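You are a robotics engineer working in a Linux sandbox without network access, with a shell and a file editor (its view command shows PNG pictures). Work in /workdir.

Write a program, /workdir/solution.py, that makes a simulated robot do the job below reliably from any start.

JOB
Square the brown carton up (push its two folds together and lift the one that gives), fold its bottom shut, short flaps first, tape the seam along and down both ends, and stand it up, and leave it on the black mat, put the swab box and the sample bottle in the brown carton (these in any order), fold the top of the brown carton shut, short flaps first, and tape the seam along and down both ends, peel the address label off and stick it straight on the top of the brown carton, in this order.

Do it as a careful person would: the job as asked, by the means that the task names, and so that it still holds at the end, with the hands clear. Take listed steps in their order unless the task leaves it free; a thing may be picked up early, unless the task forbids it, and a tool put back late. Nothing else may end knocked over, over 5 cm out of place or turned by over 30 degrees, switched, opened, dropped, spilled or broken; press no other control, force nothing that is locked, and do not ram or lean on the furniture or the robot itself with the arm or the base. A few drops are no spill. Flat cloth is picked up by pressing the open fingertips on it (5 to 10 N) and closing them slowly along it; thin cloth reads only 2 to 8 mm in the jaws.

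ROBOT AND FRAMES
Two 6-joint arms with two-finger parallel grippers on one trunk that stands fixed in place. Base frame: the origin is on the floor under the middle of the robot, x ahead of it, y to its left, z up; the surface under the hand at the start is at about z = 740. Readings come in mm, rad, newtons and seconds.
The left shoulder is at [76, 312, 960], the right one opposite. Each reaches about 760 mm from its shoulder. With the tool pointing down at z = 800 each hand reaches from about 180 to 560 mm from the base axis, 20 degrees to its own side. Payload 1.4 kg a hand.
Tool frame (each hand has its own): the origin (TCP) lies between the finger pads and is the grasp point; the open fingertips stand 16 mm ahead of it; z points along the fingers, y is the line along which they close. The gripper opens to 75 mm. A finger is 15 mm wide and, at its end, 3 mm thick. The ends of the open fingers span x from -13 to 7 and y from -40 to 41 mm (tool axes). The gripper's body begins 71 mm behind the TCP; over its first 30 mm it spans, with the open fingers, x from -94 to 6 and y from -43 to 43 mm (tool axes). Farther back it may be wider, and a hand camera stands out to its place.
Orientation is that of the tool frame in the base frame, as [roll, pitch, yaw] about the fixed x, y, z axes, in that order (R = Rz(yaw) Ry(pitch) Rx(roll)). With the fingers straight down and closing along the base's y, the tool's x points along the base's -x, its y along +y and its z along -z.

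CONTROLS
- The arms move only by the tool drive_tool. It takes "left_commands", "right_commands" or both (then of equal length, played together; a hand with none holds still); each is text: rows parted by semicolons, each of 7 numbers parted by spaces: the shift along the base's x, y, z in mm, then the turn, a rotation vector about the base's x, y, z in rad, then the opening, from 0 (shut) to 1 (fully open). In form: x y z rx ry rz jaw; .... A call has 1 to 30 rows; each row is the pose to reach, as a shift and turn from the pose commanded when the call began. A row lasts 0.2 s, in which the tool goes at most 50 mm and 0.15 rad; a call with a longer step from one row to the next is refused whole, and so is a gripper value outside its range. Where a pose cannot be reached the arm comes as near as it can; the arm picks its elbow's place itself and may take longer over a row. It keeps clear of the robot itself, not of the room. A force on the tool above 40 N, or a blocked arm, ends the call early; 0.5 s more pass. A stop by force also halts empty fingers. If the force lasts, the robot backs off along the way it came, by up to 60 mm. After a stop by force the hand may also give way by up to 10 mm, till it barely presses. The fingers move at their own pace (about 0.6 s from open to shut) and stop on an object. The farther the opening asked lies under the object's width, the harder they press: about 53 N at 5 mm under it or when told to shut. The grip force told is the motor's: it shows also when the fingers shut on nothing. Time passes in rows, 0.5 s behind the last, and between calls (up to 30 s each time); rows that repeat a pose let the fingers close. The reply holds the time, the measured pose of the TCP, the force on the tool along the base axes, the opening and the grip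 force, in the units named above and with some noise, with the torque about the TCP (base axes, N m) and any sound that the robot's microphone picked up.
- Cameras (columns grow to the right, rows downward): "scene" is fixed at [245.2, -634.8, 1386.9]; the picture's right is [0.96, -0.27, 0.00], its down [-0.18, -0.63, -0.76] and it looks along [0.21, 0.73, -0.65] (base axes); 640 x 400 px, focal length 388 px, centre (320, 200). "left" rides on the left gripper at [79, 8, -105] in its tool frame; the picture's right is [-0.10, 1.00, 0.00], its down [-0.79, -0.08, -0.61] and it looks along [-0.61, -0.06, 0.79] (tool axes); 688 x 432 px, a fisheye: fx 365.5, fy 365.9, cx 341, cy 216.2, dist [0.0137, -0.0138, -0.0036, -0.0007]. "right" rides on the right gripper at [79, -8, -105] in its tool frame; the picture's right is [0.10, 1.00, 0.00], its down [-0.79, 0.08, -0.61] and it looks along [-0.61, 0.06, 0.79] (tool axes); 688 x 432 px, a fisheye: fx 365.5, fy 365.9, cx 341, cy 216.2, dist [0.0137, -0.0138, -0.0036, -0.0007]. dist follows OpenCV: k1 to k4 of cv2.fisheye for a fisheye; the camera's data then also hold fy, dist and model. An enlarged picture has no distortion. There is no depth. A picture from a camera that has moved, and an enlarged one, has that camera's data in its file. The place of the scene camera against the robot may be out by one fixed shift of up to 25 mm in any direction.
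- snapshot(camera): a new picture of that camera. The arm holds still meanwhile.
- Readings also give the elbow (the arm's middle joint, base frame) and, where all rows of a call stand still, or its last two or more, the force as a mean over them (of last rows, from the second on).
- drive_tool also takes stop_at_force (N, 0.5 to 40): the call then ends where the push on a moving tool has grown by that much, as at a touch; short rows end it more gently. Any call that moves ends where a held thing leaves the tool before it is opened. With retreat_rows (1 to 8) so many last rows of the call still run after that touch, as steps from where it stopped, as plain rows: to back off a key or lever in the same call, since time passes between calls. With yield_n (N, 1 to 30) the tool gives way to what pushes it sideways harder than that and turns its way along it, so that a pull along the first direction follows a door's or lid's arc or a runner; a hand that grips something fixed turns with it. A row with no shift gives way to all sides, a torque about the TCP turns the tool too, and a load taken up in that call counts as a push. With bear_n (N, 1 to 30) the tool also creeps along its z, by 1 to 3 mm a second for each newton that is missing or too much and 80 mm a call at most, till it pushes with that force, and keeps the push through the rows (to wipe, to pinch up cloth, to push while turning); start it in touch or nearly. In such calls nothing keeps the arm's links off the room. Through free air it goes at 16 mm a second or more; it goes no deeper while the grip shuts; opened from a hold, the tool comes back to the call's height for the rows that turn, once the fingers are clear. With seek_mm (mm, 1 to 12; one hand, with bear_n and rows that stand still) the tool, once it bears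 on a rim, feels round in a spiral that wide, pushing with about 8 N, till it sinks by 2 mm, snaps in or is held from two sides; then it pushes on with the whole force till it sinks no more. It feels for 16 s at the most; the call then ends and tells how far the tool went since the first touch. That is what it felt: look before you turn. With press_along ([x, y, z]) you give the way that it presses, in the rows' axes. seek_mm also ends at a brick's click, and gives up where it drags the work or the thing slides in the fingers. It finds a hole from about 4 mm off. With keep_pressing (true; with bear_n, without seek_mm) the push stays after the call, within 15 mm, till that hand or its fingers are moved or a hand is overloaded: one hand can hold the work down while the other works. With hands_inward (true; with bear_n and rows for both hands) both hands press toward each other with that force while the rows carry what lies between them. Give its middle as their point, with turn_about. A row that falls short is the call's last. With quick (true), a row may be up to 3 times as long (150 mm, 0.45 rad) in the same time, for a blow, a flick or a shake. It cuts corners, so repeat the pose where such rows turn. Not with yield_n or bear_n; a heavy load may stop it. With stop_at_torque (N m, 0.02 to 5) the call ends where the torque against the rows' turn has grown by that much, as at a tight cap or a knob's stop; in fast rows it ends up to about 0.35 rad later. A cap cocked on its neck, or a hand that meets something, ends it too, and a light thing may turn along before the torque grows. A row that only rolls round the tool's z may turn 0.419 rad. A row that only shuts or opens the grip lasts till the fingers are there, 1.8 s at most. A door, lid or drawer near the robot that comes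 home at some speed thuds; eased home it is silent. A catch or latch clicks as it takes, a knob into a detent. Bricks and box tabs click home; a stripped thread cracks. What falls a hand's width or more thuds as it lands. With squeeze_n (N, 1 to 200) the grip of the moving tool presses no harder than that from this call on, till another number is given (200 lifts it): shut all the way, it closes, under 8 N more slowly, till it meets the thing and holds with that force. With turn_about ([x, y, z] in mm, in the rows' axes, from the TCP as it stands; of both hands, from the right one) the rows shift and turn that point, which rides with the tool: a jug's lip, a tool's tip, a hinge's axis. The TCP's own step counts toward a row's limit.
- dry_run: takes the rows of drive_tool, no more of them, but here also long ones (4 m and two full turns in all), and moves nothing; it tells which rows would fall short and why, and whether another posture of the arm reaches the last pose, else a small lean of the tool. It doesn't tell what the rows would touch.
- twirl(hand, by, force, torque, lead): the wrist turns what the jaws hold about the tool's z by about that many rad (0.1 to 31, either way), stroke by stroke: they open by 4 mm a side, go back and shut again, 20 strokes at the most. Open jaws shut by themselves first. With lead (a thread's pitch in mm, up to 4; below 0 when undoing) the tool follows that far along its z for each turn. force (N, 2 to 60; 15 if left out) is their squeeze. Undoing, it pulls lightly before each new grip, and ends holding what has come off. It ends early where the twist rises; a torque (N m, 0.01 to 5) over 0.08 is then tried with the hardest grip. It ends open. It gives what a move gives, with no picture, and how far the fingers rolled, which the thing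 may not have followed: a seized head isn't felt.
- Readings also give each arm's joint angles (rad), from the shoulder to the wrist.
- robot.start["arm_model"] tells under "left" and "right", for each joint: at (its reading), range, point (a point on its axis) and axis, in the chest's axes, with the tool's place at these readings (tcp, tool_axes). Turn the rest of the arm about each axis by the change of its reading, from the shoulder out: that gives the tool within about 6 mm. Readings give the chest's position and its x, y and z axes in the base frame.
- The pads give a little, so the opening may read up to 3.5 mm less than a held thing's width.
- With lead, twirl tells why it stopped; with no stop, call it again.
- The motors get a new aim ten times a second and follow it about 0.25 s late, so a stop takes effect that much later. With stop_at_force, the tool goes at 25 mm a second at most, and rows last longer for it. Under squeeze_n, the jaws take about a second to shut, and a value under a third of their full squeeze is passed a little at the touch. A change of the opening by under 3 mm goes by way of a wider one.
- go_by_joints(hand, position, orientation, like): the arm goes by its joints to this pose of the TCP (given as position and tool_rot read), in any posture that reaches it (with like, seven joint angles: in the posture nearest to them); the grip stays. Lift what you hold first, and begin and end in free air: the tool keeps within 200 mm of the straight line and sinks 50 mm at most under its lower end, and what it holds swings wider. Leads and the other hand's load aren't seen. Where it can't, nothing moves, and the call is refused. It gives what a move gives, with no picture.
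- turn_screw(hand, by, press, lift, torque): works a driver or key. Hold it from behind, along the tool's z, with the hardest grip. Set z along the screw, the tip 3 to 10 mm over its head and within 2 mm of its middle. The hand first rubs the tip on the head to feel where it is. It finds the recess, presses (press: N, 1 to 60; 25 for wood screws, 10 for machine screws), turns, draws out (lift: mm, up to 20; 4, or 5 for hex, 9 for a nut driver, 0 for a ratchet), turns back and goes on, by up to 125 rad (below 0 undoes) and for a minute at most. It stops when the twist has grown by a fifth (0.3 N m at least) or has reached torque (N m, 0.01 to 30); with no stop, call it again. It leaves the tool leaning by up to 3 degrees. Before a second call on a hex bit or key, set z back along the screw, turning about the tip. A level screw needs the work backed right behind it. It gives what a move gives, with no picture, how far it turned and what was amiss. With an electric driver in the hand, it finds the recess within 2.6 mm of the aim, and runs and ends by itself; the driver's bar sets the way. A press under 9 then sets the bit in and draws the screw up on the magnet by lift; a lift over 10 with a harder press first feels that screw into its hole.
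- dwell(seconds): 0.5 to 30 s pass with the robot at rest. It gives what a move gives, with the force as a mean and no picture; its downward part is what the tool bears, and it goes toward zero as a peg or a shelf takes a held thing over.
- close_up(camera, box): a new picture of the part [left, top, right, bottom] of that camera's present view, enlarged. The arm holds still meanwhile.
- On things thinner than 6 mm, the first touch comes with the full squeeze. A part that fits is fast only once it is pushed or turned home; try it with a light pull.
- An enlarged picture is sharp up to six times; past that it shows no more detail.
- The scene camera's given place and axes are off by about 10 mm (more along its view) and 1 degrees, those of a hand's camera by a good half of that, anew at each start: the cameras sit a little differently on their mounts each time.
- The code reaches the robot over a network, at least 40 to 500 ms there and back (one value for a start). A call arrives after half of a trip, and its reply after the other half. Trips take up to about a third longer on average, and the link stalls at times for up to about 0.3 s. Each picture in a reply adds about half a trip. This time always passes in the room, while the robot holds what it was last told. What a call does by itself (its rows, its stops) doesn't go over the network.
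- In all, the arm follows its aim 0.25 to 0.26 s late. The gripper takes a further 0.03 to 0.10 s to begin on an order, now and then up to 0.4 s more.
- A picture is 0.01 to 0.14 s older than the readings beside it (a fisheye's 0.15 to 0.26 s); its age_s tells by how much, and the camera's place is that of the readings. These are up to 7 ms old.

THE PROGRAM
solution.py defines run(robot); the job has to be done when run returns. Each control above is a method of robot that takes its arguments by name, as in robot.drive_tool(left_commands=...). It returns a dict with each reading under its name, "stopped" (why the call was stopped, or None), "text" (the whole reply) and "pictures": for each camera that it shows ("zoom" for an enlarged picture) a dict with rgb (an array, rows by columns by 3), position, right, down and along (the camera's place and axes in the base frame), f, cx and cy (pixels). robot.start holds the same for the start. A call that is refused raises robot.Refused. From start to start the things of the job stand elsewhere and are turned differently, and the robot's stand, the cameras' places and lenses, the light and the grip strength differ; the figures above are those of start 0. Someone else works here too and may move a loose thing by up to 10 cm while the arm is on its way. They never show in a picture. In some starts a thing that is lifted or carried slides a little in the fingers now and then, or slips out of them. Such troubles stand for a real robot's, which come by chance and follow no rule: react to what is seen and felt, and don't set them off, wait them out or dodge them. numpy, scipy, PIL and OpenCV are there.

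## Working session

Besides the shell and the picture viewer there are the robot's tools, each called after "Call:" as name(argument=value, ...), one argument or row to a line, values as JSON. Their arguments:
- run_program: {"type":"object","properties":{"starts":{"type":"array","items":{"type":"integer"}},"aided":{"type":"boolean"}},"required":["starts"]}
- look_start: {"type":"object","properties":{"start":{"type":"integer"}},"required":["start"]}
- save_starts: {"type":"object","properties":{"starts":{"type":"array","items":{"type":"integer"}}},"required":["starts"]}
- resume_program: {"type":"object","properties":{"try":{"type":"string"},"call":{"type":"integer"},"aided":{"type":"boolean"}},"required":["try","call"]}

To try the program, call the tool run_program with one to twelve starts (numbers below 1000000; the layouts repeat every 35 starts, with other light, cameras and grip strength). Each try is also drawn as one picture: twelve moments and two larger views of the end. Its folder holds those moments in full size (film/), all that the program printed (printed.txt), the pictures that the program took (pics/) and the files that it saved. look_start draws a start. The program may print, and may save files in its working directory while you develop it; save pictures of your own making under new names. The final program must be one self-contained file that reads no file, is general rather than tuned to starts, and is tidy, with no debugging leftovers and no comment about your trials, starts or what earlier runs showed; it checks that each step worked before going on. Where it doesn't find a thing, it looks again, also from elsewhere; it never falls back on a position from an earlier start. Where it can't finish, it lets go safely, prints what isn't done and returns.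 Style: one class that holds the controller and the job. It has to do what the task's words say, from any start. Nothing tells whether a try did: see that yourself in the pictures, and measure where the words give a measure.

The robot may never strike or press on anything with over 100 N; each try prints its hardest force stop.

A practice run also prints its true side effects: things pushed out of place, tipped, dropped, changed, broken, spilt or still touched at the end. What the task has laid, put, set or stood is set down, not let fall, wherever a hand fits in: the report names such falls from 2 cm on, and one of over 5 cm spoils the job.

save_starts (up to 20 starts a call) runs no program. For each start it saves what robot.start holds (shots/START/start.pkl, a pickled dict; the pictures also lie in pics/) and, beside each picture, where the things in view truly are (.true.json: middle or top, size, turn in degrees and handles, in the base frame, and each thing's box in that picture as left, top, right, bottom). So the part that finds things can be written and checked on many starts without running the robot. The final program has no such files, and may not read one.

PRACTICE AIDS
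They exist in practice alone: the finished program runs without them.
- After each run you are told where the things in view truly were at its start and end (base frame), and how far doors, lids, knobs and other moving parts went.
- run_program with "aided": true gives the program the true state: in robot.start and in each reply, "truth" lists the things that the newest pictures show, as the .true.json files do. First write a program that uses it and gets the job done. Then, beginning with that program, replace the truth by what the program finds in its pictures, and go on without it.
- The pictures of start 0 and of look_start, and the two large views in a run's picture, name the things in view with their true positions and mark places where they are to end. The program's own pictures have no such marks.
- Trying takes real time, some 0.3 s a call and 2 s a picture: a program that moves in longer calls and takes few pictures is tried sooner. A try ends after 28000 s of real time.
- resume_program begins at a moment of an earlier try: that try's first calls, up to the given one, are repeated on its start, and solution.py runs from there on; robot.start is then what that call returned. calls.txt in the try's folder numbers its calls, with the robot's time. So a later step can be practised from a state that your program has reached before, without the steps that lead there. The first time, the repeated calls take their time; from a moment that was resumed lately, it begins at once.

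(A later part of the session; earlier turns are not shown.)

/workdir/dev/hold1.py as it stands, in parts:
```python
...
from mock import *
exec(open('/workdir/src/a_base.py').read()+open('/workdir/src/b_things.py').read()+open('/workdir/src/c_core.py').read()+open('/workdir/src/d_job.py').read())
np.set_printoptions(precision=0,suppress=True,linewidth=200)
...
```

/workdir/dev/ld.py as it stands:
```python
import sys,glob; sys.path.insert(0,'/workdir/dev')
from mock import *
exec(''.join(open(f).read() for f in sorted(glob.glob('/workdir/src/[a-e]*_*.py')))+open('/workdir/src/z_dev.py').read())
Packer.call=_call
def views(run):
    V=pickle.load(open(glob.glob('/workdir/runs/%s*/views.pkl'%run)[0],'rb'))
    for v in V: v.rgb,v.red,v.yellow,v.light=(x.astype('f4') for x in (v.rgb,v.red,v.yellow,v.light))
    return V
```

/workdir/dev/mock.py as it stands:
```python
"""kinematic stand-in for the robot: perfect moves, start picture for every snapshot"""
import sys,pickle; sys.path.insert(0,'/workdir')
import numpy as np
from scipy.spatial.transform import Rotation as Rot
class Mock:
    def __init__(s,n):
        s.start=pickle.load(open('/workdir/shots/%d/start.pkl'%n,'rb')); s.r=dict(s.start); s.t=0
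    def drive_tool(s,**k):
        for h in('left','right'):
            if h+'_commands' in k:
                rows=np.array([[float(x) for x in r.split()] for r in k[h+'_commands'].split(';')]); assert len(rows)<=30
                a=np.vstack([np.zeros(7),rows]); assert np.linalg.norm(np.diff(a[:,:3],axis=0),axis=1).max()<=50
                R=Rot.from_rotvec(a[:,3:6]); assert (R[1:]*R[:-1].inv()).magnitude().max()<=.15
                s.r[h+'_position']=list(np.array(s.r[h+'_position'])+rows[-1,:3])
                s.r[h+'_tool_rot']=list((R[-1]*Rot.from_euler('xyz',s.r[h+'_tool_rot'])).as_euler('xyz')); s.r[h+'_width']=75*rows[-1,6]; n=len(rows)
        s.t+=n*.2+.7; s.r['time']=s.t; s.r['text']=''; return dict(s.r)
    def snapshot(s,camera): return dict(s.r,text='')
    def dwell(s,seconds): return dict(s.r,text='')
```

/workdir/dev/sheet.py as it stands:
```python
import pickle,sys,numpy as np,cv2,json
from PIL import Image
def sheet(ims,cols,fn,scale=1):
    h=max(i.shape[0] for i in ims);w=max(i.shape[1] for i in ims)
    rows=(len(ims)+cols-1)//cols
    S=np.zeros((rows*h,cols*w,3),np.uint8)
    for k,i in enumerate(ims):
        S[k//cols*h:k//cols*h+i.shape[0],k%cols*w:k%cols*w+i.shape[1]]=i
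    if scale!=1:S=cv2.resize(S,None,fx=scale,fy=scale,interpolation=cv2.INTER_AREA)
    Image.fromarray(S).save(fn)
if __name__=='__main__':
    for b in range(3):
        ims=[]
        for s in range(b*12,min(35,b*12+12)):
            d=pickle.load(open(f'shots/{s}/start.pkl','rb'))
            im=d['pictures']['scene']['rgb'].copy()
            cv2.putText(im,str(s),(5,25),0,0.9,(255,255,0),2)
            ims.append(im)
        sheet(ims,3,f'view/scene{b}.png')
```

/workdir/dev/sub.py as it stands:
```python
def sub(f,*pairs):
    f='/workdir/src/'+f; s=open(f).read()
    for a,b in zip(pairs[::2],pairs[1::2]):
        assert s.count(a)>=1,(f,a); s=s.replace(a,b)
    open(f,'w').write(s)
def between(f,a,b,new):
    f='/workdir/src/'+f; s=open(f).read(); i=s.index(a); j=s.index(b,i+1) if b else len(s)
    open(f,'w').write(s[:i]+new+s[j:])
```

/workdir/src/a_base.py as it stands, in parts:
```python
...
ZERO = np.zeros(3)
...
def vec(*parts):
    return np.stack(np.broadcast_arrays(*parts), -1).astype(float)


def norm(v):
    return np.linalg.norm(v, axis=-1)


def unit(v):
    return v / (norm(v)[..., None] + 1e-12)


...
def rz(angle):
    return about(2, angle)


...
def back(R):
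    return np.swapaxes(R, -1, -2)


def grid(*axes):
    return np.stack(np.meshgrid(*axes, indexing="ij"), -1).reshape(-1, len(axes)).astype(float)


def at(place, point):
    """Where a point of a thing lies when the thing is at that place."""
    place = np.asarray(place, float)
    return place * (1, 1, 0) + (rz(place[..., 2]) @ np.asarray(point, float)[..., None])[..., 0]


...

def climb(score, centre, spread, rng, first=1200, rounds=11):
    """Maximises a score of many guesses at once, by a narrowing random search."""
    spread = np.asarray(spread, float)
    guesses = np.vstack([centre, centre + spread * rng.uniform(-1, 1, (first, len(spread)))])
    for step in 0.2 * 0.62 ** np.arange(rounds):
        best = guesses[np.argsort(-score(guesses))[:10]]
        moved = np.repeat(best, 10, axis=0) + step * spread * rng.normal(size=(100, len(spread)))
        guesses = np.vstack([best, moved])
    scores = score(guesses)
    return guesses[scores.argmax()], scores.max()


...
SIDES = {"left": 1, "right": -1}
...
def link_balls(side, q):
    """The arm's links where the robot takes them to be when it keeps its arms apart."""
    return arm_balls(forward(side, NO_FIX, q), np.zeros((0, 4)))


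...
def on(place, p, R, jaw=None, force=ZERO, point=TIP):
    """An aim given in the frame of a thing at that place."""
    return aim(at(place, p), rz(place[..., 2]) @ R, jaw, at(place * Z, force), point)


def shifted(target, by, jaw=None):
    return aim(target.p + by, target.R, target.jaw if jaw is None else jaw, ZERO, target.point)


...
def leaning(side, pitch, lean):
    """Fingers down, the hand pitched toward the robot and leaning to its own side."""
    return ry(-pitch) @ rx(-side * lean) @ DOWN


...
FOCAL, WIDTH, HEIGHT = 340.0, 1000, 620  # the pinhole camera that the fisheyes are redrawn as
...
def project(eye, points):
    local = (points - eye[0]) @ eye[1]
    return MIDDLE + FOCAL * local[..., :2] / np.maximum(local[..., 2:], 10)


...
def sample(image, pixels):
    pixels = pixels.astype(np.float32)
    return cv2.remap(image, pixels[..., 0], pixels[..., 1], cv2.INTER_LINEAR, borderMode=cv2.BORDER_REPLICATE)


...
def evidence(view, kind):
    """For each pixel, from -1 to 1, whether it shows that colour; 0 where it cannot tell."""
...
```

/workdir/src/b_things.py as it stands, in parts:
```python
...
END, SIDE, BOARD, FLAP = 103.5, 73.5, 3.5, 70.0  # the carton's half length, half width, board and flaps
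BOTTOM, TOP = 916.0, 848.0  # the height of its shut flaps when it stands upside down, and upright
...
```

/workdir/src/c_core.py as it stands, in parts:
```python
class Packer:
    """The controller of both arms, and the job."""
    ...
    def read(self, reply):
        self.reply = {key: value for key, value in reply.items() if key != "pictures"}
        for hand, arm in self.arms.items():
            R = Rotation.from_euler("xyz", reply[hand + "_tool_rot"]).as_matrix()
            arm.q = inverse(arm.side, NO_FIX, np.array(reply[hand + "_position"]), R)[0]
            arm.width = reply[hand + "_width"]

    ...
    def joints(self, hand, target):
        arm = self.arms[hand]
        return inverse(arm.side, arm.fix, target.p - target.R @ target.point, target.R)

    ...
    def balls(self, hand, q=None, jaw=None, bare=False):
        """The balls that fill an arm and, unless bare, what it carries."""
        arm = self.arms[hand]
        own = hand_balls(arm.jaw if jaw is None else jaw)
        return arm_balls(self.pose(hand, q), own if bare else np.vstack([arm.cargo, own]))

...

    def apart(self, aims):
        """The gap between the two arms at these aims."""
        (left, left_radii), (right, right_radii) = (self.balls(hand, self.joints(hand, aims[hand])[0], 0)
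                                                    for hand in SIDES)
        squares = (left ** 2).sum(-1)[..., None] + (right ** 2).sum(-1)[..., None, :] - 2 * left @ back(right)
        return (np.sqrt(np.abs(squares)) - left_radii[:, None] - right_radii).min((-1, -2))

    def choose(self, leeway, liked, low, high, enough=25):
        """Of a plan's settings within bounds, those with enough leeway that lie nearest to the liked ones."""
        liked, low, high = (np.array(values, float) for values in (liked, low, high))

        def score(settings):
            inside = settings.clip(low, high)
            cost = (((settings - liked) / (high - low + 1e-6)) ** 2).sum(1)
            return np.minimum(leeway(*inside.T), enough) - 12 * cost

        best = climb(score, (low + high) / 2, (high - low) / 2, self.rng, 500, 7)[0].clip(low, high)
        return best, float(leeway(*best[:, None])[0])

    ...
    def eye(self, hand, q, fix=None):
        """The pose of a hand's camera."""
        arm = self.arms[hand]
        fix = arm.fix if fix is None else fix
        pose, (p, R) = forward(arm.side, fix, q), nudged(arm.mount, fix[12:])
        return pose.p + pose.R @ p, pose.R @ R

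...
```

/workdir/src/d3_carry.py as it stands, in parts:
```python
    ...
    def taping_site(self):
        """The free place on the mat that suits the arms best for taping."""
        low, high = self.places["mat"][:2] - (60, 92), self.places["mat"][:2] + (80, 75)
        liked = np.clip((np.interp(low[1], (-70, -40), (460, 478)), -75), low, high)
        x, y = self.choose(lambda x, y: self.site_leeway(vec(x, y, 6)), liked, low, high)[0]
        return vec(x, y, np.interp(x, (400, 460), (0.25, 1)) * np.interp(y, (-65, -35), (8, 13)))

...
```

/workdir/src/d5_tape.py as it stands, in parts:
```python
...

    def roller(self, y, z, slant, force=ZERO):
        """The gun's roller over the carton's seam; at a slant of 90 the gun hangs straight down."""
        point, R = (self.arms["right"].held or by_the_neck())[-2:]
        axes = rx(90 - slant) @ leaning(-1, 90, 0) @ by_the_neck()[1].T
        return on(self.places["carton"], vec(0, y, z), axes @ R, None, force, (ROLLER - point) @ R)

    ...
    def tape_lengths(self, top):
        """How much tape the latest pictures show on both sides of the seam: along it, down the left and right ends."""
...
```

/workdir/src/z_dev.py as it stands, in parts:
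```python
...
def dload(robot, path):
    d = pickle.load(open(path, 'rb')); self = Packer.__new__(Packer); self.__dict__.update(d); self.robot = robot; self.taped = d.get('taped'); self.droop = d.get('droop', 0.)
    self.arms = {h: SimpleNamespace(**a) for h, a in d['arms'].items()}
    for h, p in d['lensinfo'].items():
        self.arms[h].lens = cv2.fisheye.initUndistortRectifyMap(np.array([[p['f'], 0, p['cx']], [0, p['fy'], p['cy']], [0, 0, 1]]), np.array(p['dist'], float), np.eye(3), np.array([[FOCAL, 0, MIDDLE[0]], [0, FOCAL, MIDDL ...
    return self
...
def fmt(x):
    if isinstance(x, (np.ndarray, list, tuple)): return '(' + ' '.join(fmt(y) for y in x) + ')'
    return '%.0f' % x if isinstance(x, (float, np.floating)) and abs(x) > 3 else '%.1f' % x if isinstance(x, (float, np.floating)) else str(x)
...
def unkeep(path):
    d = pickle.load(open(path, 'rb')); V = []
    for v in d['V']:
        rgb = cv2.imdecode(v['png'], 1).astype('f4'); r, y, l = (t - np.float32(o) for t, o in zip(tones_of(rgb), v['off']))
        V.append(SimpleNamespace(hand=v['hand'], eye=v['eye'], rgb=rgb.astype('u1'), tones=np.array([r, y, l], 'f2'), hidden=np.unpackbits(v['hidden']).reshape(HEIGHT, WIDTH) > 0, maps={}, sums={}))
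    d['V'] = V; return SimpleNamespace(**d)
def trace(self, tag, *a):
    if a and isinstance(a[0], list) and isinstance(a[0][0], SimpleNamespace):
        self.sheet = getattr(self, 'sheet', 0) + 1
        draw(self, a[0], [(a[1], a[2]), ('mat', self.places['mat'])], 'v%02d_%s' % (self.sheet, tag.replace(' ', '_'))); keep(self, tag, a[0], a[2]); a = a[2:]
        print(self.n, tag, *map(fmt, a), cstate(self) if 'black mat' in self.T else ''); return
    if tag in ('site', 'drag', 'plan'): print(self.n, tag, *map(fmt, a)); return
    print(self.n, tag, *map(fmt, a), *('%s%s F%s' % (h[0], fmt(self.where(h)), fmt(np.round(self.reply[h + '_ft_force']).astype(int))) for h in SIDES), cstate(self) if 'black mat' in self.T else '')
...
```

```bash
cd /workdir; sed -n 88,118p runs/100_start69/log.txt | cut -c1-170; ls runs/100_start69/pics | awk -F_ '$1>=238 && $1<=246' | tr '\n' ' '; ls runs/100_start59/pics | awk -F_ '$1>=499 && $1<=507' | tr '\n' ' '; ls runs/100_start69/pics | head -5; ls runs/100_start69/pics | wc -l
```

```text
197 roll -116 860 62 (1.1 -8 -4) heard: rip l(487 -30 912) F(2 -1 20) r(555 -256 1011) F(1 -6 -5) C=[414 -41 863] y-77 t90 G(537 -254 958) y102 t90 BB=89 FB=90 LB=90 LW=8
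198 roll -116 880 62 (-0.8 -8 -3) heard: rip l(486 -30 912) F(0 0 20) r(556 -255 1032) F(1 -5 -1) C=[414 -41 863] y-77 t90 G(538 -253 978) y101 t91 BB=89 FB=90 LB=90 LW=8
199 roll -116 903 62 (-2.4 -9 -4) heard: rip l(486 -30 912) F(1 -1 19) r(556 -255 1055) F(1 -4 -6) C=[414 -41 863] y-77 t90 G(538 -253 1000) y100 t91 BB=90 FB=90 LB=90 LW
200 roll -118 916 62 (3 0.8 7)  l(486 -30 912) F(1 0 19) r(552 -260 1062) F(2 0 -4) C=[414 -41 863] y-77 t90 G(533 -256 1008) y102 t90 BB=90 FB=90 LB=90 LW=87 RB=90
201 roll -118 938 62 (0.9 -0.2 4)  l(486 -30 912) F(1 0 20) r(554 -259 1088) F(-1 0 -6) C=[414 -41 863] y-77 t90 G(535 -255 1033) y102 t90 BB=90 FB=90 LB=90 LW=87 RB=90
202 roll -90 938 62 (-1.1 -1.1 -0.2)  l(486 -30 912) F(1 -1 20) r(549 -230 1092) F(3 -1 -4) C=[414 -41 863] y-77 t90 G(530 -227 1038) y102 t91 BB=90 FB=90 LB=90 LW=87 RB=
203 roll -88 928 62 (2.1 5 4) heard: rip l(486 -30 912) F(1 0 18) r(547 -230 1080) F(-1 -1 4) C=[414 -41 863] y-77 t90 G(528 -228 1029) y103 t90 BB=90 FB=90 LB=90 LW=87 R
204 roll -58 928 62 (1.2 1.9 5) heard: rip l(486 -30 912) F(0 -1 21) r(541 -199 1079) F(2 -1 4) C=[414 -41 863] y-77 t90 G(523 -197 1029) y102 t91 BB=90 FB=90 LB=90 LW=87
207 roll -28 928 76 (5 -8 4) heard: rip l(238 378 1015) F(2 0 1) r(524 -122 1102) F(-1 -1 3) C=[414 -41 863] y-77 t90 G(508 -132 1052) y103 t90 BB=90 FB=90 LB=90 LW=87 RB
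208 roll 1.5 928 91 (0.9 -8 4) heard: rip l(238 378 1015) F(1 1 1) r(510 -49 1116) F(-1 -2 3) C=[414 -41 863] y-77 t90 G(497 -70 1069) y53 t90 BB=90 FB=90 LB=90 LW=87 RB=
209 roll 32 928 106 (-3 -9 3) heard: rip l(238 378 1015) F(1 0 0) r(495 23 1120) F(-2 -2 4) C=[414 -41 863] y-77 t90 G(484 -7 1077) y-71 t91 BB=90 FB=90 LB=90 LW=87 RB=90
210 roll 62 928 120 (-10 -8 3) heard: rip l(238 378 1015) F(0 0 0) r(482 92 1113) F(-1 -3 5) C=[414 -41 863] y-77 t90 G(474 53 1077) y-72 t92 BB=90 FB=90 LB=90 LW=87 RB=9
211 roll 92 928 130 (-4 -7 4) heard: rip l(238 378 1015) F(0 0 0) r(462 150 1100) F(-2 -3 6) C=[414 -40 864] y-77 t90 G(455 106 1071) y-73 t92 BB=90 FB=90 LB=90 LW=87 RB=
212 roll 94 934 135 (-5 16 -2.7)  l(238 378 1015) F(1 1 0) r(458 157 1096) F(-1 -4 -5) C=[414 -41 863] y-77 t90 G(452 110 1070) y-75 t91 BB=90 FB=90 LB=90 LW=87 RB=90
213 roll 126 934 140 (-2.8 7 -2.8)  l(238 378 1014) F(0 1 0) r(447 210 1085) F(-3 -7 -4) C=[414 -41 863] y-77 t90 G(440 161 1063) y-76 t91 BB=90 FB=90 LB=90 LW=87 RB=90
214 roll 126 906 162 (-4 1.0 -1.7)  l(238 378 1014) F(0 0 1) r(438 262 998) F(1 4 -4) C=[414 -41 863] y-77 t90 G(432 210 994) y-76 t90 BB=90 FB=90 LB=90 LW=87 RB=90
214 plan 162 (-27 39 -40 45 -8) 28
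217 hold (4 -0.7 5) l(447 2.3 911) F(0 0 21) r(438 262 997) F(0 1 -5) C=[416 -41 863] y-77 t90 G(432 210 993) y-76 t90 BB=90 FB=90 LB=90 LW=87 RB=90
218 roll 116 903 162 (6 5 2.9) heard: rip l(447 2.4 910) F(0 0 21) r(435 250 991) F(-2 1 -4) C=[416 -41 863] y-77 t90 G(425 201 988) y-77 t90 BB=90 FB=90 LB=90 LW=87 RB=9
219 roll 116 888 162 (2.8 5 1.2) heard: rip l(447 2.4 910) F(1 0 21) r(438 249 978) F(-2 5 -3) C=[416 -41 863] y-77 t90 G(428 201 976) y-77 t91 BB=90 FB=90 LB=90 LW=87 RB
220 roll 116 871 162 (-0.4 4 1.5) heard: rip l(447 2.4 910) F(-1 0 21) r(441 251 960) F(-3 -1 -2) C=[416 -41 863] y-77 t90 G(432 202 958) y-77 t90 BB=90 FB=90 LB=90 LW=87
221 roll 130 871 162 (-6 0.9 -4)  l(447 2.4 910) F(1 0 21) r(439 267 964) F(4 11 -6) C=[416 -41 863] y-77 t90 G(433 214 959) y-76 t90 BB=90 FB=90 LB=90 LW=87 RB=90
   [224] heard: snap
236 put gun (383 -218 -38) l(237 380 1013) F(-1 0 0) r(333 -200 822) F(1 0 -1) C=[416 -41 863] y-77 t90 BB=90 FB=90 LB=90 LW~87 RB=90
240 see (487 -31 13) 0 (631) (0.9 0.9) C=[416 -41 863] y-77 t90 BB=90 FB=90 LB=90 LW=87 RB=90
240 plan tape (204 44 28)
242 plan tape (204 44 28)
245 plan tape (204 44 28)
TROUBLE check_tape<close RuntimeError('the tape does not cover the seam and both ends')
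254 see (487 -30 13) 5 (347 411 453 437 488 519) (0.9 0.9) C=[416 -41 863] y-77 t90 BB=90 FB=90 LB=90 LW=87 RB=90
257 locate gun (382 -216 -36) (-1.0 1.5 2.0) 0.8 1.0 C=[416 -41 863] y-77 t90 BB=90 FB=90 LB=90 LW~87 RB=90
505_left.json 505_left.png 000_left.json
000_left.png
000_right.json
000_right.png
000_scene.json
186
```

```bash
cd /workdir; sed -n 238,247p runs/100_start69/calls.txt | cut -c1-120; ls runs/100_start69/pics/*.png | xargs -n1 basename | tr '\n' ' '; echo; sed -n 500,507p runs/100_start59/calls.txt | cut -c1-100; cat dev/mont.py
```

```text
238 493.8 s snapshot
239 496.3 s drive_tool
240 496.4 s snapshot
241 499.1 s drive_tool
242 499.2 s snapshot
243 504.2 s drive_tool
244 508.5 s drive_tool
245 508.6 s snapshot
246 509.5 s drive_tool
247 510.3 s drive_tool
000_left.png 000_right.png 000_scene.png 001_right.png 004_right.png 007_right.png 009_right.png 012_right.png 018_left.png 020_left.png 023_left.png 025_left.png 028_left.png 030_right.png 034_left.png 037_left.png 060_left.png 062_right.png 072_left.png 074_right.png 103_left.png 106_right.png 109_right.png 113_right.png 134_left.png 136_right.png 147_left.png 150_right.png 152_left.png 154_right.png 171_left.png 173_right.png 194_left.png 196_right.png 208_left.png 210_right.png 214_right.png 217_right.png 227_left.png 279_left.png 281_right.png 283_right.png 286_right.png 294_left.png 296_right.png 299_right.png 301_right.png 310_left.png 361_left.png 363_right.png 365_right.png 367_left.png 369_right.png 379_left.png 381_right.png 391_left.png 393_right.png 397_left.png 400_left.png 403_left.png 406_left.png 436_left.png 438_left.png 440_left.png 463_left.png 465_left.png 467_right.png 476_left.png 478_right.png 480_left.png 483_right.png 500_left.png 502_right.png 522_left.png 524_right.png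 543_left.png 545_right.png 549_right.png 551_right.png 560_left.png 610_left.png 612_right.png 614_right.png 616_right.png 618_left.png 620_right.png 624_left.png 639_right.png 657_left.png 659_right.png 662_right.png 665_right.png 683_right.png 
500 1101.6 s drive_tool
501 1101.7 s snapshot
502 1106.6 s drive_tool
503 1109.8 s drive_tool
504 1109.9 s snapshot
505 1113.5 s drive_tool
506 1113.7 s snapshot
507 1114.8 s drive_tool
import sys,numpy as np,cv2
sys.path.insert(0,'/workdir/dev')
from sheet import sheet
from PIL import Image
# usage: mont.py out cols scale files...
out,cols,scale=sys.argv[1],int(sys.argv[2]),float(sys.argv[3])
ims=[]
for f in sys.argv[4:]:
    im=np.array(Image.open(f).convert('RGB'))
    cv2.putText(im,f.split('/')[-1][:-4],(5,20),0,0.6,(255,255,0),2)
    ims.append(im)
sheet(ims,cols,'/workdir/view/'+out+'.png',scale)
```

```bash
cd /workdir; cat > /tmp/v1.py <<'EOF'
import cv2,numpy as np
from PIL import Image
fs=['runs/100_start69/pics/%s.png'%n for n in ('281_right','283_right','286_right','365_right')]
ims=[cv2.resize(cv2.imread(f)[60:360,170:520],None,fx=1.6,fy=1.6) for f in fs]
cv2.imwrite('view/a.png',np.vstack([np.hstack(ims[:2]),np.hstack(ims[2:])]))
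EOF
python3 /tmp/v1.py
```

```text
(no output)
```

View /workdir/view/a.png

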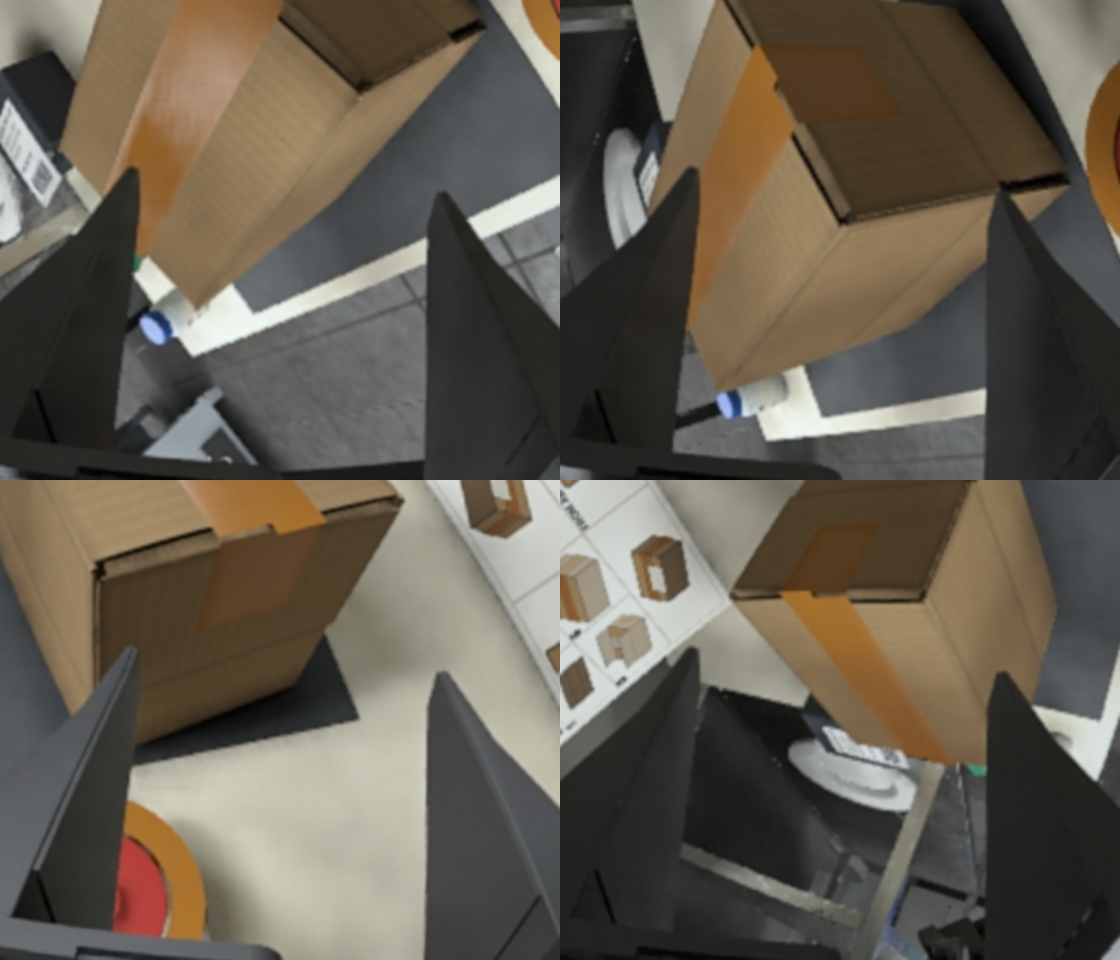

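```bash
cd /workdir; ./res - >/dev/null; cat > /tmp/t9.py <<'EOF'
exec(open("/workdir/dev/ld.py").read())
import re
for d in sorted(glob.glob('runs/100_*')+glob.glob('runs/099_*')):
    log=open(d+'/log.txt').read().split('\n')
    out=[]
    for f in sorted(glob.glob(d+'/k*_see.pkl')):
        n=pickle.load(open(f,'rb'))['n']
        L=[l for l in log if l.startswith('%d plan tape'%n)]
        if not L: continue
        K=unkeep(f); place=K.place
        done6=[int(l.split('call ')[1].split()[0]) for l in log if l.startswith('DONE 7')]
        top=BOTTOM if not done6 or n<=done6[0] else TOP
        if L[0].split('(')[1].split()[0] in ('0','12','16','20','30','6'): tag='bare'
        else: tag='tape'
        for normal,y in ((Y,END),(-Y,-END)):
            for v in K.V:
                c=unit(v.eye[0]-at(place,(0,y,top-20)))@rz(place[2])@normal
                if c>0.2:
                    s=lambda xs:np.median(sample((v.tones[0]+v.tones[1]).astype('f4'),project(v.eye,at(place,grid(xs,[y],np.arange(top-8,top-40,-2))))[None].clip(-1,WIDTH)))
                    out.append('%s%s %.2f/%.2f'%(tag[0],'LR'[y<0],s((-7,7)),s((-48,48))))
    print(d[5:],*out)
EOF
python3 /tmp/t9.py
```

```text
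099_start24 tL 1.14/0.42 tL 1.11/0.43 tR 0.65/0.58 bL 0.42/0.42 bR 0.57/0.57 tL 1.35/0.43 tR 1.08/0.56
099_start25 tL 0.83/0.44 tR 1.18/0.52 tL 0.81/0.45 tR 1.30/0.52 bL 0.44/0.44 bR 0.51/0.51 tL 0.99/0.46 tR 1.28/0.54
099_start26 tL 0.95/0.43 tR 1.37/0.55 tL 0.81/0.43 tR 1.10/0.56 bL 0.42/0.43 bR 0.54/0.54 tL 1.02/0.41 tR 0.79/0.52
099_start27 tL 0.97/0.43 tR 1.38/0.60 tL 1.09/0.43 tR 0.99/0.62 bL 0.42/0.41 bR 0.59/0.59 bL 0.42/0.42 bR 0.60/0.59 tL 1.12/0.44
099_start28 tL 1.22/0.44 tR 0.77/0.60 tL 1.22/0.43 tR 1.19/0.56 bL 0.48/0.46 bR 0.57/0.58 tL 1.25/0.47 tR 0.60/0.57
099_start29 tL 1.03/0.43 tR 0.45/0.52 tL 1.02/0.44 tR 0.61/0.55 bL 0.43/0.42 bR 0.54/0.54 tL 1.03/0.43 tR 0.96/0.55
099_start30
099_start31 tL 1.04/0.46 tL 0.78/0.48 tR 0.63/0.53 bL 0.44/0.44 bR 0.50/0.47
099_start32 tL 0.92/0.44 tR 1.11/0.61 tL 0.98/0.44 tR 1.04/0.58 bL 0.44/0.42 bR 0.60/0.59 tL 1.12/0.43 tR 0.72/0.57
099_start33 tL 0.92/0.46 tR 0.98/0.55 tL 1.08/0.45 tR 1.08/0.57 bL 0.44/0.44 bR 0.55/0.55 tL 0.99/0.44 tR 1.23/0.59
099_start34 tL 1.16/0.40 tR 0.50/0.58 tL 1.16/0.42 tR 1.20/0.57 bL 0.46/0.44 bR 0.55/0.56 tL 1.25/0.41 tR 0.48/0.55 tL 1.24/0.41 tR 0.52/0.54
099_start6 tL 1.05/0.45 tR 0.71/0.52 tL 1.01/0.45 tR 0.69/0.51 bL 0.44/0.44 bR 0.51/0.23 tL 1.33/0.44 tR 0.84/0.56
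100_start47 tL 1.06/0.41 tR 0.86/0.51 tL 1.05/0.42 tR 1.01/0.51 bL 0.42/0.43 bR 0.58/0.57 tL 1.04/0.41
100_start51 tL 1.11/0.44 tR 1.05/0.60 tL 0.98/0.45 tR 1.00/0.52
100_start52 tL 1.19/0.45 tR 0.60/0.20 tL 0.93/0.48 tR 0.79/0.53 bL 0.46/0.45 bR 0.57/0.57 tL 1.24/0.44 tR 0.62/0.52
100_start53 tL 0.90/0.47 tR 0.50/0.57 tL 0.94/0.48 tR 0.67/0.57 bL 0.45/0.45 bR 0.60/0.59
100_start56 tL 1.23/0.45 tR 0.68/0.57 tL 1.28/0.43 tR 0.91/0.59 bL 0.49/0.47 bR 0.59/0.58 tL 1.32/0.46 tR 0.57/0.62
100_start59 tL 1.26/0.47 tR 0.47/0.54 tL 1.30/0.49 tR 1.01/0.53 bL 0.48/0.48 bR 0.51/0.49 tL 1.33/0.44 tR 0.65/0.54 tL 1.32/0.44 tR 0.53/0.52
100_start61 tL 1.09/0.48 tR 0.67/0.54 tL 1.19/0.48 tR 1.02/0.54 bL 0.47/0.47 bR 0.53/0.52 bR 0.55/0.55 tL 1.10/0.43 tR 1.43/0.57
100_start63 tL 1.19/0.47 tR 0.84/0.60 tL 1.22/0.48 tR 0.74/0.59 bL 0.52/0.52 bR 0.57/0.57 tL 1.26/0.48 tR 0.55/0.60
100_start65 tL 1.04/0.45 tR 0.61/0.56 tL 0.95/0.44 tR 0.84/0.57 bL 0.42/0.41 bR 0.56/0.55 tL 1.01/0.41 tR 1.06/0.55
100_start66 tL 1.21/0.43 tR 0.41/0.53 tL 1.10/0.44 tR 0.83/0.52 bL 0.46/0.45 bR 0.57/0.55 tL 1.26/0.43
100_start67
100_start69 tL 1.15/0.44 tR 0.81/0.51 tL 1.11/0.48 tR 0.46/0.51 tL 1.11/0.47 tR 0.83/0.53 bL 0.46/0.46 bR 0.55/0.57 tL 1.25/0.42
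```

```bash
cd /workdir; python3 - <<'EOF'
s=open('/tmp/t9.py').read()
s=s.replace("""s=lambda xs:np.median(sample((v.tones[0]+v.tones[1]).astype('f4'),project(v.eye,at(place,grid(xs,[y],np.arange(top-8,top-40,-2))))[None].clip(-1,WIDTH)))""",
"""s=lambda xs:np.median(sample(np.moveaxis(v.tones,0,-1).astype('f4').copy(),project(v.eye,at(place,grid(xs,[y],np.arange(top-8,top-40,-2))))[None].clip(-1,WIDTH))[0],0)""")
s=s.replace("""out.append('%s%s %.2f/%.2f'%(tag[0],'LR'[y<0],s((-7,7)),s((-48,48))))""","""a,b=s((-7,7)),s((-48,48))
                    if y<0 and a[:2].sum()<0.85: out.append('%s c%.1f(%d %d %d)'%(tag[0],c,*(100*(a-b))))""")
exec(s)
EOF
```

```text
099_start24 t c0.4(7 0 13) b c0.6(0 0 0)
099_start25 b c0.5(0 0 0)
099_start26 b c0.4(0 0 0) t c0.3(13 14 -6)
099_start27 b c0.4(0 0 0) b c0.8(0 1 -1)
099_start28 t c0.6(10 5 8) b c0.5(0 0 1) t c0.4(5 -3 18)
099_start29 t c0.3(0 -8 29) t c0.5(5 0 15) b c0.8(0 0 0)
099_start30
099_start31 t c0.4(9 1 12) b c0.3(0 2 0)
099_start32 b c0.4(0 0 0) t c0.8(9 5 11)
099_start33 b c0.4(0 0 0)
099_start34 t c0.5(2 -10 29) b c0.5(0 0 0) t c0.2(2 -9 29) t c0.3(2 -4 26)
099_start6 t c0.6(9 10 1) t c0.4(10 7 6) b c0.5(9 18 -3) t c0.6(13 15 0)
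100_start47 b c0.5(0 0 0)
100_start51
100_start52 t c0.4(19 21 183) t c0.6(13 13 0) b c0.5(0 0 1) t c0.3(8 2 13)
100_start53 t c0.3(0 -6 29) t c0.5(9 0 9) b c0.5(0 0 1)
100_start56 t c0.3(7 3 14) b c0.5(0 1 0) t c0.3(4 -9 29)
100_start59 t c0.3(1 -9 30) b c0.2(2 0 -3) t c0.5(8 2 12) t c0.2(4 -3 19)
100_start61 t c0.4(8 5 6) b c0.3(0 0 3) b c0.6(0 0 0)
100_start63 t c0.4(14 10 6) t c0.5(10 4 7) b c0.3(0 0 0) t c0.4(3 -8 31)
100_start65 t c0.3(5 -2 20) t c0.6(13 14 -1) b c0.5(0 0 0)
100_start66 t c0.2(0 -11 36) t c0.7(15 15 -4) b c0.4(0 2 0)
100_start67
100_start69 t c0.4(13 18 39) t c0.2(3 -8 27) t c0.7(13 15 -2) b c0.4(-1 0 0)
```

```bash
cd /workdir; cat > /tmp/e2.py <<'EOF'
exec(open('/workdir/dev/sub.py').read())
between('d5_tape.py', '    def tape_lengths(', '    def check_tape', '''    def tape_lengths(self, top):
        """How much tape the latest pictures show on both sides of the seam: along it, down the left and right ends.

        On a shaded end, the tape's sheen dulls its colour; there it is told by being unlike the wall beside it.
        """
        place, across, down = self.places["carton"], (-7, 7, -48, 48), np.arange(top - 1, top - 44, -2)
        lengths = []
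        for normal, points in ((Z, grid(across, np.arange(1 - END, END, 2), [top])), (Y, grid(across, [END], down)),
                               (-Y, grid(across, [-END], down))):
            spots = at(place, points).reshape(4, -1, 3)
            taped = np.zeros(spots[:2, :, 0].shape, bool)
            for view in self.views:
                if unit(view.eye[0] - spots[0, 0]) @ rz(place[2]) @ normal > 0.2:
                    pixels = project(view.eye, spots).clip(-1, WIDTH)
                    taped |= sample(evidence(view, "gaudy"), pixels[:2]) > 0
                    if normal is not Z:
                        tones = sample(np.dstack(view.tones).astype(np.float32), pixels)
                        unlike = norm(tones[:2, None] - tones[2:]).min(1) > 0.09
                        taped |= unlike & (sample(evidence(view, "brown"), pixels) > 0).all(0)
            lengths.append(2 * int(taped.all(0).sum()))
        self.trace("plan", "tape", lengths)
        return np.array(lengths)

''')
EOF
python3 /tmp/e2.py; ./res - >/dev/null; cat > /tmp/t10.py <<'EOF'
exec(open("/workdir/dev/ld.py").read())
P=Packer(Mock(0)); P.trace=lambda *a:None
for d in sorted(glob.glob('runs/100_*')+glob.glob('runs/099_*')):
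    log=open(d+'/log.txt').read().split('\n')
    out=[]
    for f in sorted(glob.glob(d+'/k*_see.pkl')):
        n=pickle.load(open(f,'rb'))['n']
        L=[l for l in log if l.startswith('%d plan tape'%n)]
        if not L: continue
        K=unkeep(f); P.places['carton']=K.place; P.views=K.V
        done6=[int(l.split('call ')[1].split()[0]) for l in log if l.startswith('DONE 7')]
        top=BOTTOM if not done6 or n<=done6[0] else TOP
        out.append(L[0].split('tape ')[1]+'>'+fmt(P.tape_lengths(top)))
    print(d[5:],*out)
EOF
python3 /tmp/t10.py; grep -E "plan|TROUBLE|DONE" runs/100_start53/log.txt | tail -22 | cut -c1-150
```

```text
099_start24 (200 42 0)>(200 44 0) (200 44 0)>(200 44 44) (6 0 0)>(0 6 2) (200 44 44)>(200 44 44)
099_start25 (204 30 44)>(204 44 44) (202 14 42)>(202 40 44) (0 0 0)>(0 42 0) (206 44 44)>(206 44 44)
099_start26 (206 38 44)>(206 38 44) (204 6 44)>(204 38 44) (0 0 0)>(0 20 2) (204 44 6)>(204 44 34)
099_start27 (204 44 44)>(204 44 44) (206 44 22)>(204 44 34) (20 0 0)>(20 0 2) (0 0 0)>(0 0 0) (206 44 0)>(206 44 0)
099_start28 (202 44 4)>(202 44 44) (206 44 44)>(206 44 44) (16 0 0)>(16 0 2) (206 44 0)>(206 44 44)
099_start29 (206 44 0)>(206 44 44) (204 44 0)>(204 44 44) (0 0 0)>(0 6 2) (206 44 32)>(206 44 42)
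099_start30
099_start31 (204 42 0)>(204 42 0) (206 2 0)>(206 42 44) (0 0 0)>(0 2 0)
099_start32 (206 44 44)>(206 44 44) (204 44 44)>(204 44 44) (0 0 0)>(0 0 2) (206 42 0)>(206 42 44)
099_start33 (206 44 44)>(206 44 44) (206 44 34)>(206 44 38) (0 0 0)>(0 0 0) (206 44 44)>(206 44 44)
099_start34 (206 44 0)>(206 44 44) (206 44 44)>(206 44 44) (0 0 0)>(0 2 0) (204 44 0)>(204 44 44) (206 44 0)>(206 44 36)
099_start6 (204 44 0)>(204 44 44) (206 44 4)>(206 44 42) (0 0 0)>(0 14 0) (206 44 36)>(206 44 44)
100_start47 (202 44 18)>(202 44 26) (206 44 44)>(206 44 44) (0 0 0)>(0 26 0) (206 44 0)>(206 44 0)
100_start51 (206 44 44)>(206 44 44) (206 44 44)>(206 44 44)
100_start52 (204 44 0)>(204 44 0) (206 44 2)>(206 44 44) (0 0 0)>(0 0 0) (206 44 4)>(206 44 44)
100_start53 (202 38 0)>(202 38 2) (202 38 0)>(202 40 44) (30 0 0)>(30 4 0)
100_start56 (202 42 0)>(202 42 44) (204 42 44)>(204 42 44) (0 0 0)>(4 16 2) (200 44 0)>(200 44 44)
100_start59 (202 44 0)>(202 44 44) (204 44 44)>(204 44 44) (0 0 0)>(0 2 0) (206 44 0)>(206 44 44) (206 44 0)>(206 44 44)
100_start61 (206 44 0)>(206 44 36) (206 44 44)>(206 44 44) (0 0 0)>(0 8 0) (0 0 0)>(0 0 2) (204 44 44)>(204 44 44)
100_start63 (206 44 44)>(206 44 44) (206 44 6)>(206 44 44) (12 0 0)>(14 4 2) (206 44 0)>(206 44 44)
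100_start65 (202 42 0)>(202 42 20) (202 44 36)>(202 44 40) (16 0 0)>(18 2 0) (202 44 42)>(202 42 42)
100_start66 (206 44 0)>(206 44 18) (202 42 44)>(202 42 44) (0 0 0)>(0 0 2) (204 44 0)>(204 44 0)
100_start67
100_start69 (204 44 28)>(202 44 32) (202 42 0)>(202 42 38) (204 42 44)>(204 42 44) (0 0 0)>(2 8 0) (200 44 0)>(200 44 0)
356 plan right (18 11 44 -63) 16
356 plan left (18 42 36 0.4) 16
376 plan (415 -59 4) (25 13) 18
426 plan 160 (-6 -3 -30 39 38) -1.6
TROUBLE travel<_dtravel<hold_down<tape_down<tape<close RuntimeError('the left hand finds no free way')
TROUBLE drive<travel<_dtravel<park<put_away RuntimeError('a move was cut short: out of reach')
486 plan 160 (-5 -5 -29 40 32) -2.2
TROUBLE travel<_dtravel<hold_down<tape_down<tape<close RuntimeError('the left hand finds no free way')
TROUBLE drive<travel<_dtravel<park<put_away RuntimeError('a move was cut short: out of reach')
548 plan 165 (-4 -7 -27 37 32) -4
TROUBLE travel<_dtravel<hold_down<tape_down<tape<close RuntimeError('the left hand finds no free way')
TROUBLE drive<travel<_dtravel<park<put_away RuntimeError('a move was cut short: out of reach')
TROUBLE drive<drive RuntimeError('a move was cut short: out of reach')
TROUBLE move<_dmove<reach<pick<take_gun<tape<close RuntimeError('the right hand cannot reach [ 385. -335.  814.]')
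589 plan gun grip 0 (0.0 0.0) 48
598 plan ((351 -309 52) 22) ((331 -298 -50) 22)
631 plan lower -2 -8
671 plan 160 (-5 -4 -30 39 39) -0.9
TROUBLE travel<_dtravel<hold_down<tape_down<tape<close RuntimeError('the left hand finds no free way')
TROUBLE drive<travel<_dtravel<park<put_away RuntimeError('a move was cut short: out of reach')
692 plan gun grip 0 (-2.1 0.0) 15
693 plan gun grip 0 (-2.1 0.0) 15
```

```bash
cd /workdir; cat > /tmp/e3.py <<'EOF'
exec(open('/workdir/dev/sub.py').read())
sub('a_base.py', '''def climb(''', '''def paired_gap(centres, radii, others, sizes):
    """The same where the other balls, too, come in many sets."""
    squares = (centres ** 2).sum(-1)[..., None] + (others ** 2).sum(-1)[..., None, :] - 2 * centres @ back(others)
    return (np.sqrt(np.abs(squares)) - radii[:, None] - sizes).min((-1, -2))


def climb(''')
between('c_core.py', '    def apart(', '    def choose(', '''    def apart(self, aims):
        """The gap between the two arms at these aims."""
        left, right = (self.joints(hand, aims[hand])[0] for hand in SIDES)
        return np.minimum(paired_gap(*self.balls("left", left, 0), *self.balls("right", right, 0)),
                          paired_gap(*link_balls(1, left), *link_balls(-1, right)) - 20)

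''')
sub('d5_tape.py', '''    def roller(self, y, z, slant, force=ZERO):''', '''    def roller(self, y, z, slant, force=ZERO, place=None):''',
'''return on(self.places["carton"], vec(0, y, z), axes @ R''', '''return on(self.places["carton"] if place is None else place, vec(0, y, z), axes @ R''')
EOF
python3 /tmp/e3.py; ./res - >/dev/null; cat > /tmp/t11.py <<'EOF'
exec(open("/workdir/dev/ld.py").read())
def holding(place, top, x, y, heading, pitch, roll): return on(place, vec(x, y, top), rz(heading) @ leaning(1, pitch, 0) @ rz(roll), 0)
def parts(self, place, top, slant):
    way = [(-END - 45, -50, 62), (-END - 12, -56, 62), (END + 22, 18, 140), (END + 57, 60, 110)]
    way += [(END + y, z, slant) for y, z in ((15, 12), (15, -70), (28, -45))]
    slack = np.min(np.broadcast_arrays(*[self.joints("right", self.roller(y, top + z, tilt, place=place))[1] for y,z,tilt in way]), 0)
    rolling = self.roller(END + 22, top - 10, slant, place=place)
    gaps=[]
    for s in ((-18,30,-35,40,-15),(-5,-5,-30,39,38)):
        H=[shifted(holding(place,top,*s),z*Z) for z in (-15,65)]
        gaps.append(np.min([np.minimum(self.apart({'left':h,'right':rolling})-12, 3*self.joints('left',h)[1]) for h in H],0))
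    return slack, np.max(gaps,0), np.argmax(gaps,0)
for run in ('100_start53','100_start61','100_start69'):
  P=dload(Mock(0),'runs/%s/step11.pkl'%run); P.trace=lambda *a:None
  print(run,fmt(P.places['mat']),fmt(P.taping_site()),fmt(P.arms['left'].fix[:6]),fmt(P.arms['right'].fix[:6]))
  x0,y0,_=P.taping_site()
  for top in (BOTTOM,TOP):
    for x in (x0,x0+15):
      for y in (y0,y0-20,y0-40):
        o=[]
        for yaw in (-4,4,12):
          sl=np.array([145.,150,160,170]); pl=np.tile(vec(x,y,yaw),(4,1))
          s,g,k=parts(P,pl,top,sl); o.append(' '.join('%2.0f/%2.0f'%(a,b) for a,b in zip(s,g)))
        print(top,'%d %d'%(x,y),' | '.join(o))
EOF
python3 /tmp/t11.py
```

```text
100_start53 (335 -64 -2.4) (415 -59 4) (-1.8 0.4 -1.1 -2.5 -0.8 -3) (-2.1 0.1 0.4 2.7 -0.9 -0.4)
916.0 414 -59  2/-12 -8/ 8 -30/14 -49/26 | 15/-20 14/-21  5/-13 -4/-7 | 23/-42 23/-43 23/-47 17/-44
916.0 414 -79  9/-24  6/-7 -8/13 -26/29 | 16/-27 16/-21 15/-12  8/-9 | 24/-43 24/-44 24/-45 23/-39
916.0 414 -99 10/-28 10/-13  6/11 -4/28 | 17/-35 17/-22 17/-13 17/-8 | 25/-48 25/-43 25/-40 24/-38
916.0 429 -59 -1/-7 -14/10 -37/20 -55/25 | 16/-17 12/-12  3/-0 -9/ 4 | 26/-38 26/-38 22/-38 16/-35
916.0 429 -79  8/-23  3/-6 -14/19 -32/34 | 19/-25 19/-12 13/-3  5/ 2 | 27/-44 27/-40 26/-37 25/-31
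916.0 429 -99 12/-28 12/-13  3/12 -10/33 | 19/-33 19/-15 19/-6 15/ 3 | 28/-51 27/-40 26/-33 25/-32
848.0 414 -59 -0/-3 -4/15 -32/32 -56/27 |  2/-11  2/-10  2/-4 -12/ 1 |  5/-35  5/-37  5/-35  5/-33
848.0 414 -79  0/-9  0/ 3 -9/37 -33/43 |  2/-10  2/-10  2/ 0  2/ 3 |  5/-29  5/-33  5/-28  5/-24
848.0 414 -99  1/-13  1/-3  1/12 -11/49 |  3/-7  3/-9  3/ 2  3/ 8 |  6/-20  6/-27  6/-22  6/-18
848.0 429 -59  2/-2 -10/25 -38/28 -63/24 |  3/-2  3/ 0  3/ 9 -17/14 |  6/-28  6/-30  6/-23  6/-21
848.0 429 -79  2/-9  2/ 6 -15/44 -39/39 |  3/-2  3/-1  3/12  2/17 |  7/-22  7/-27  7/-18  7/-14
848.0 429 -99  2/-14  2/-3  2/17 -17/54 |  4/-3  4/-1  4/ 9  4/21 |  7/-19  7/-22  7/-17  7/-9
100_start61 (341 -54 -1.2) (421 -56 5) (-1.6 0.5 -0.6 -2.5 2.8 1.3) (-0.8 0.3 0.1 -0.0 -0.4 -4)
916.0 421 -56  1/-19 -10/ 5 -32/28 -51/28 | 16/-21 14/-9  5/ 8 -5/12 | 24/-36 24/-26 24/-27 17/-26
916.0 421 -76 10/-31  5/-15 -10/29 -28/42 | 17/-24 17/-12 14/ 6  7/11 | 25/-41 25/-27 24/-26 24/-22
916.0 421 -96 11/-36 11/-21  5/ 8 -5/41 | 18/-31 18/-13 18/ 5 16/12 | 26/-45 26/-28 25/-23 24/-22
916.0 436 -56 -4/-11 -16/ 5 -39/24 -57/24 | 16/-22 11/-9  3/18 -11/23 | 27/-36 26/-20 22/-17 16/-16
916.0 436 -76  7/-31  2/-12 -16/32 -34/39 | 20/-23 20/-12 12/15  5/22 | 28/-41 27/-23 26/-17 25/-13
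916.0 436 -96 13/-36 11/-21  2/12 -12/47 | 21/-29 21/-14 21/12 14/23 | 29/-46 28/-30 26/-17 26/-14
848.0 421 -56  1/-15 -5/ 7 -33/31 -57/26 |  5/-8  5/ 6  4/16 -12/21 |  8/-18  8/-20  8/-15  8/-16
848.0 421 -76  2/-18  2/-7 -11/40 -34/42 |  5/-10  5/ 3  5/19  4/23 |  9/-13  9/-17  9/-10  9/-7
848.0 421 -96  2/-22  2/-12  2/15 -12/54 |  6/-12  6/ 0  6/19  6/27 |  9/-9  9/-12  9/-9  9/-3
848.0 436 -56  1/-12 -12/15 -40/27 -64/23 |  6/-8  6/ 6  2/29 -17/34 |  9/-9  9/-12  9/-3  9/-3
848.0 436 -76  4/-17  4/-3 -17/42 -41/38 |  6/-11  6/ 2  6/26  2/37 | 10/-7 10/-10 10/-3 10/ 3
848.0 436 -96  4/-22  4/-9  2/17 -19/53 |  7/-13  7/-1  7/19  7/38 | 10/-12 10/-5 10/-3 10/ 7
100_start69 (473 47 -0.2) (484 -29 13) (-0.2 0.2 0.2 2.7 -0.5 -0.7) (-0.0 0.6 0.0 4 -1.5 0.9)
916.0 484 -29 -61/-10 -75/ 1 -99/ 3 -119/ 6 | -14/-14 -26/ 2 -48/34 -66/30 | 13/-23 10/-4  1/19 -13/28
916.0 484 -49 -39/-12 -52/ 3 -75/13 -95/11 |  3/-22 -4/ 0 -25/34 -42/49 | 22/-30 18/-11 11/15  4/26
916.0 484 -69 -17/-17 -30/-2 -52/26 -71/26 | 11/-28  7/-12 -3/28 -20/49 | 29/-37 27/-19 20/ 8 13/22
916.0 499 -29 -69/-12 -83/ 1 -108/ 4 -128/ 8 | -21/-17 -33/-0 -55/29 -73/25 | 11/-21  7/-3 -2/27 -18/36
916.0 499 -49 -47/-16 -60/-1 -84/ 7 -103/10 | -0/-19 -11/-0 -32/33 -49/43 | 19/-29 16/-10  8/20  2/35
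916.0 499 -69 -25/-21 -38/-5 -61/24 -80/20 |  8/-28  4/-12 -10/31 -27/55 | 27/-36 24/-18 17/14 11/31
848.0 484 -29 -55/ 3 -71/10 -101/ 4 -127/ 5 | -8/10 -22/24 -49/37 -73/30 | 10/-1 10/14  1/32 -20/43
848.0 484 -49 -32/-1 -48/12 -77/18 -102/ 9 |  6/-9 -0/10 -27/41 -50/48 | 10/-4 10/10 10/29  1/45
848.0 484 -69 -11/-3 -26/10 -54/24 -78/25 |  7/-15  7/ 2 -5/38 -27/52 | 11/-11 11/ 7 11/26 10/43
848.0 499 -29 -63/ 1 -79/ 8 -109/ 5 -135/ 7 | -15/ 9 -29/23 -56/33 -80/24 | 12/-2  9/13 -4/41 -26/54
848.0 499 -49 -41/-2 -56/11 -85/12 -111/ 9 |  3/-9 -8/16 -34/44 -57/42 | 12/-5 12/ 9  8/37 -4/54
848.0 499 -69 -19/-5 -34/ 8 -62/28 -87/19 |  8/-15  6/ 2 -12/48 -34/57 | 12/-12 12/ 6 12/30  8/50
```

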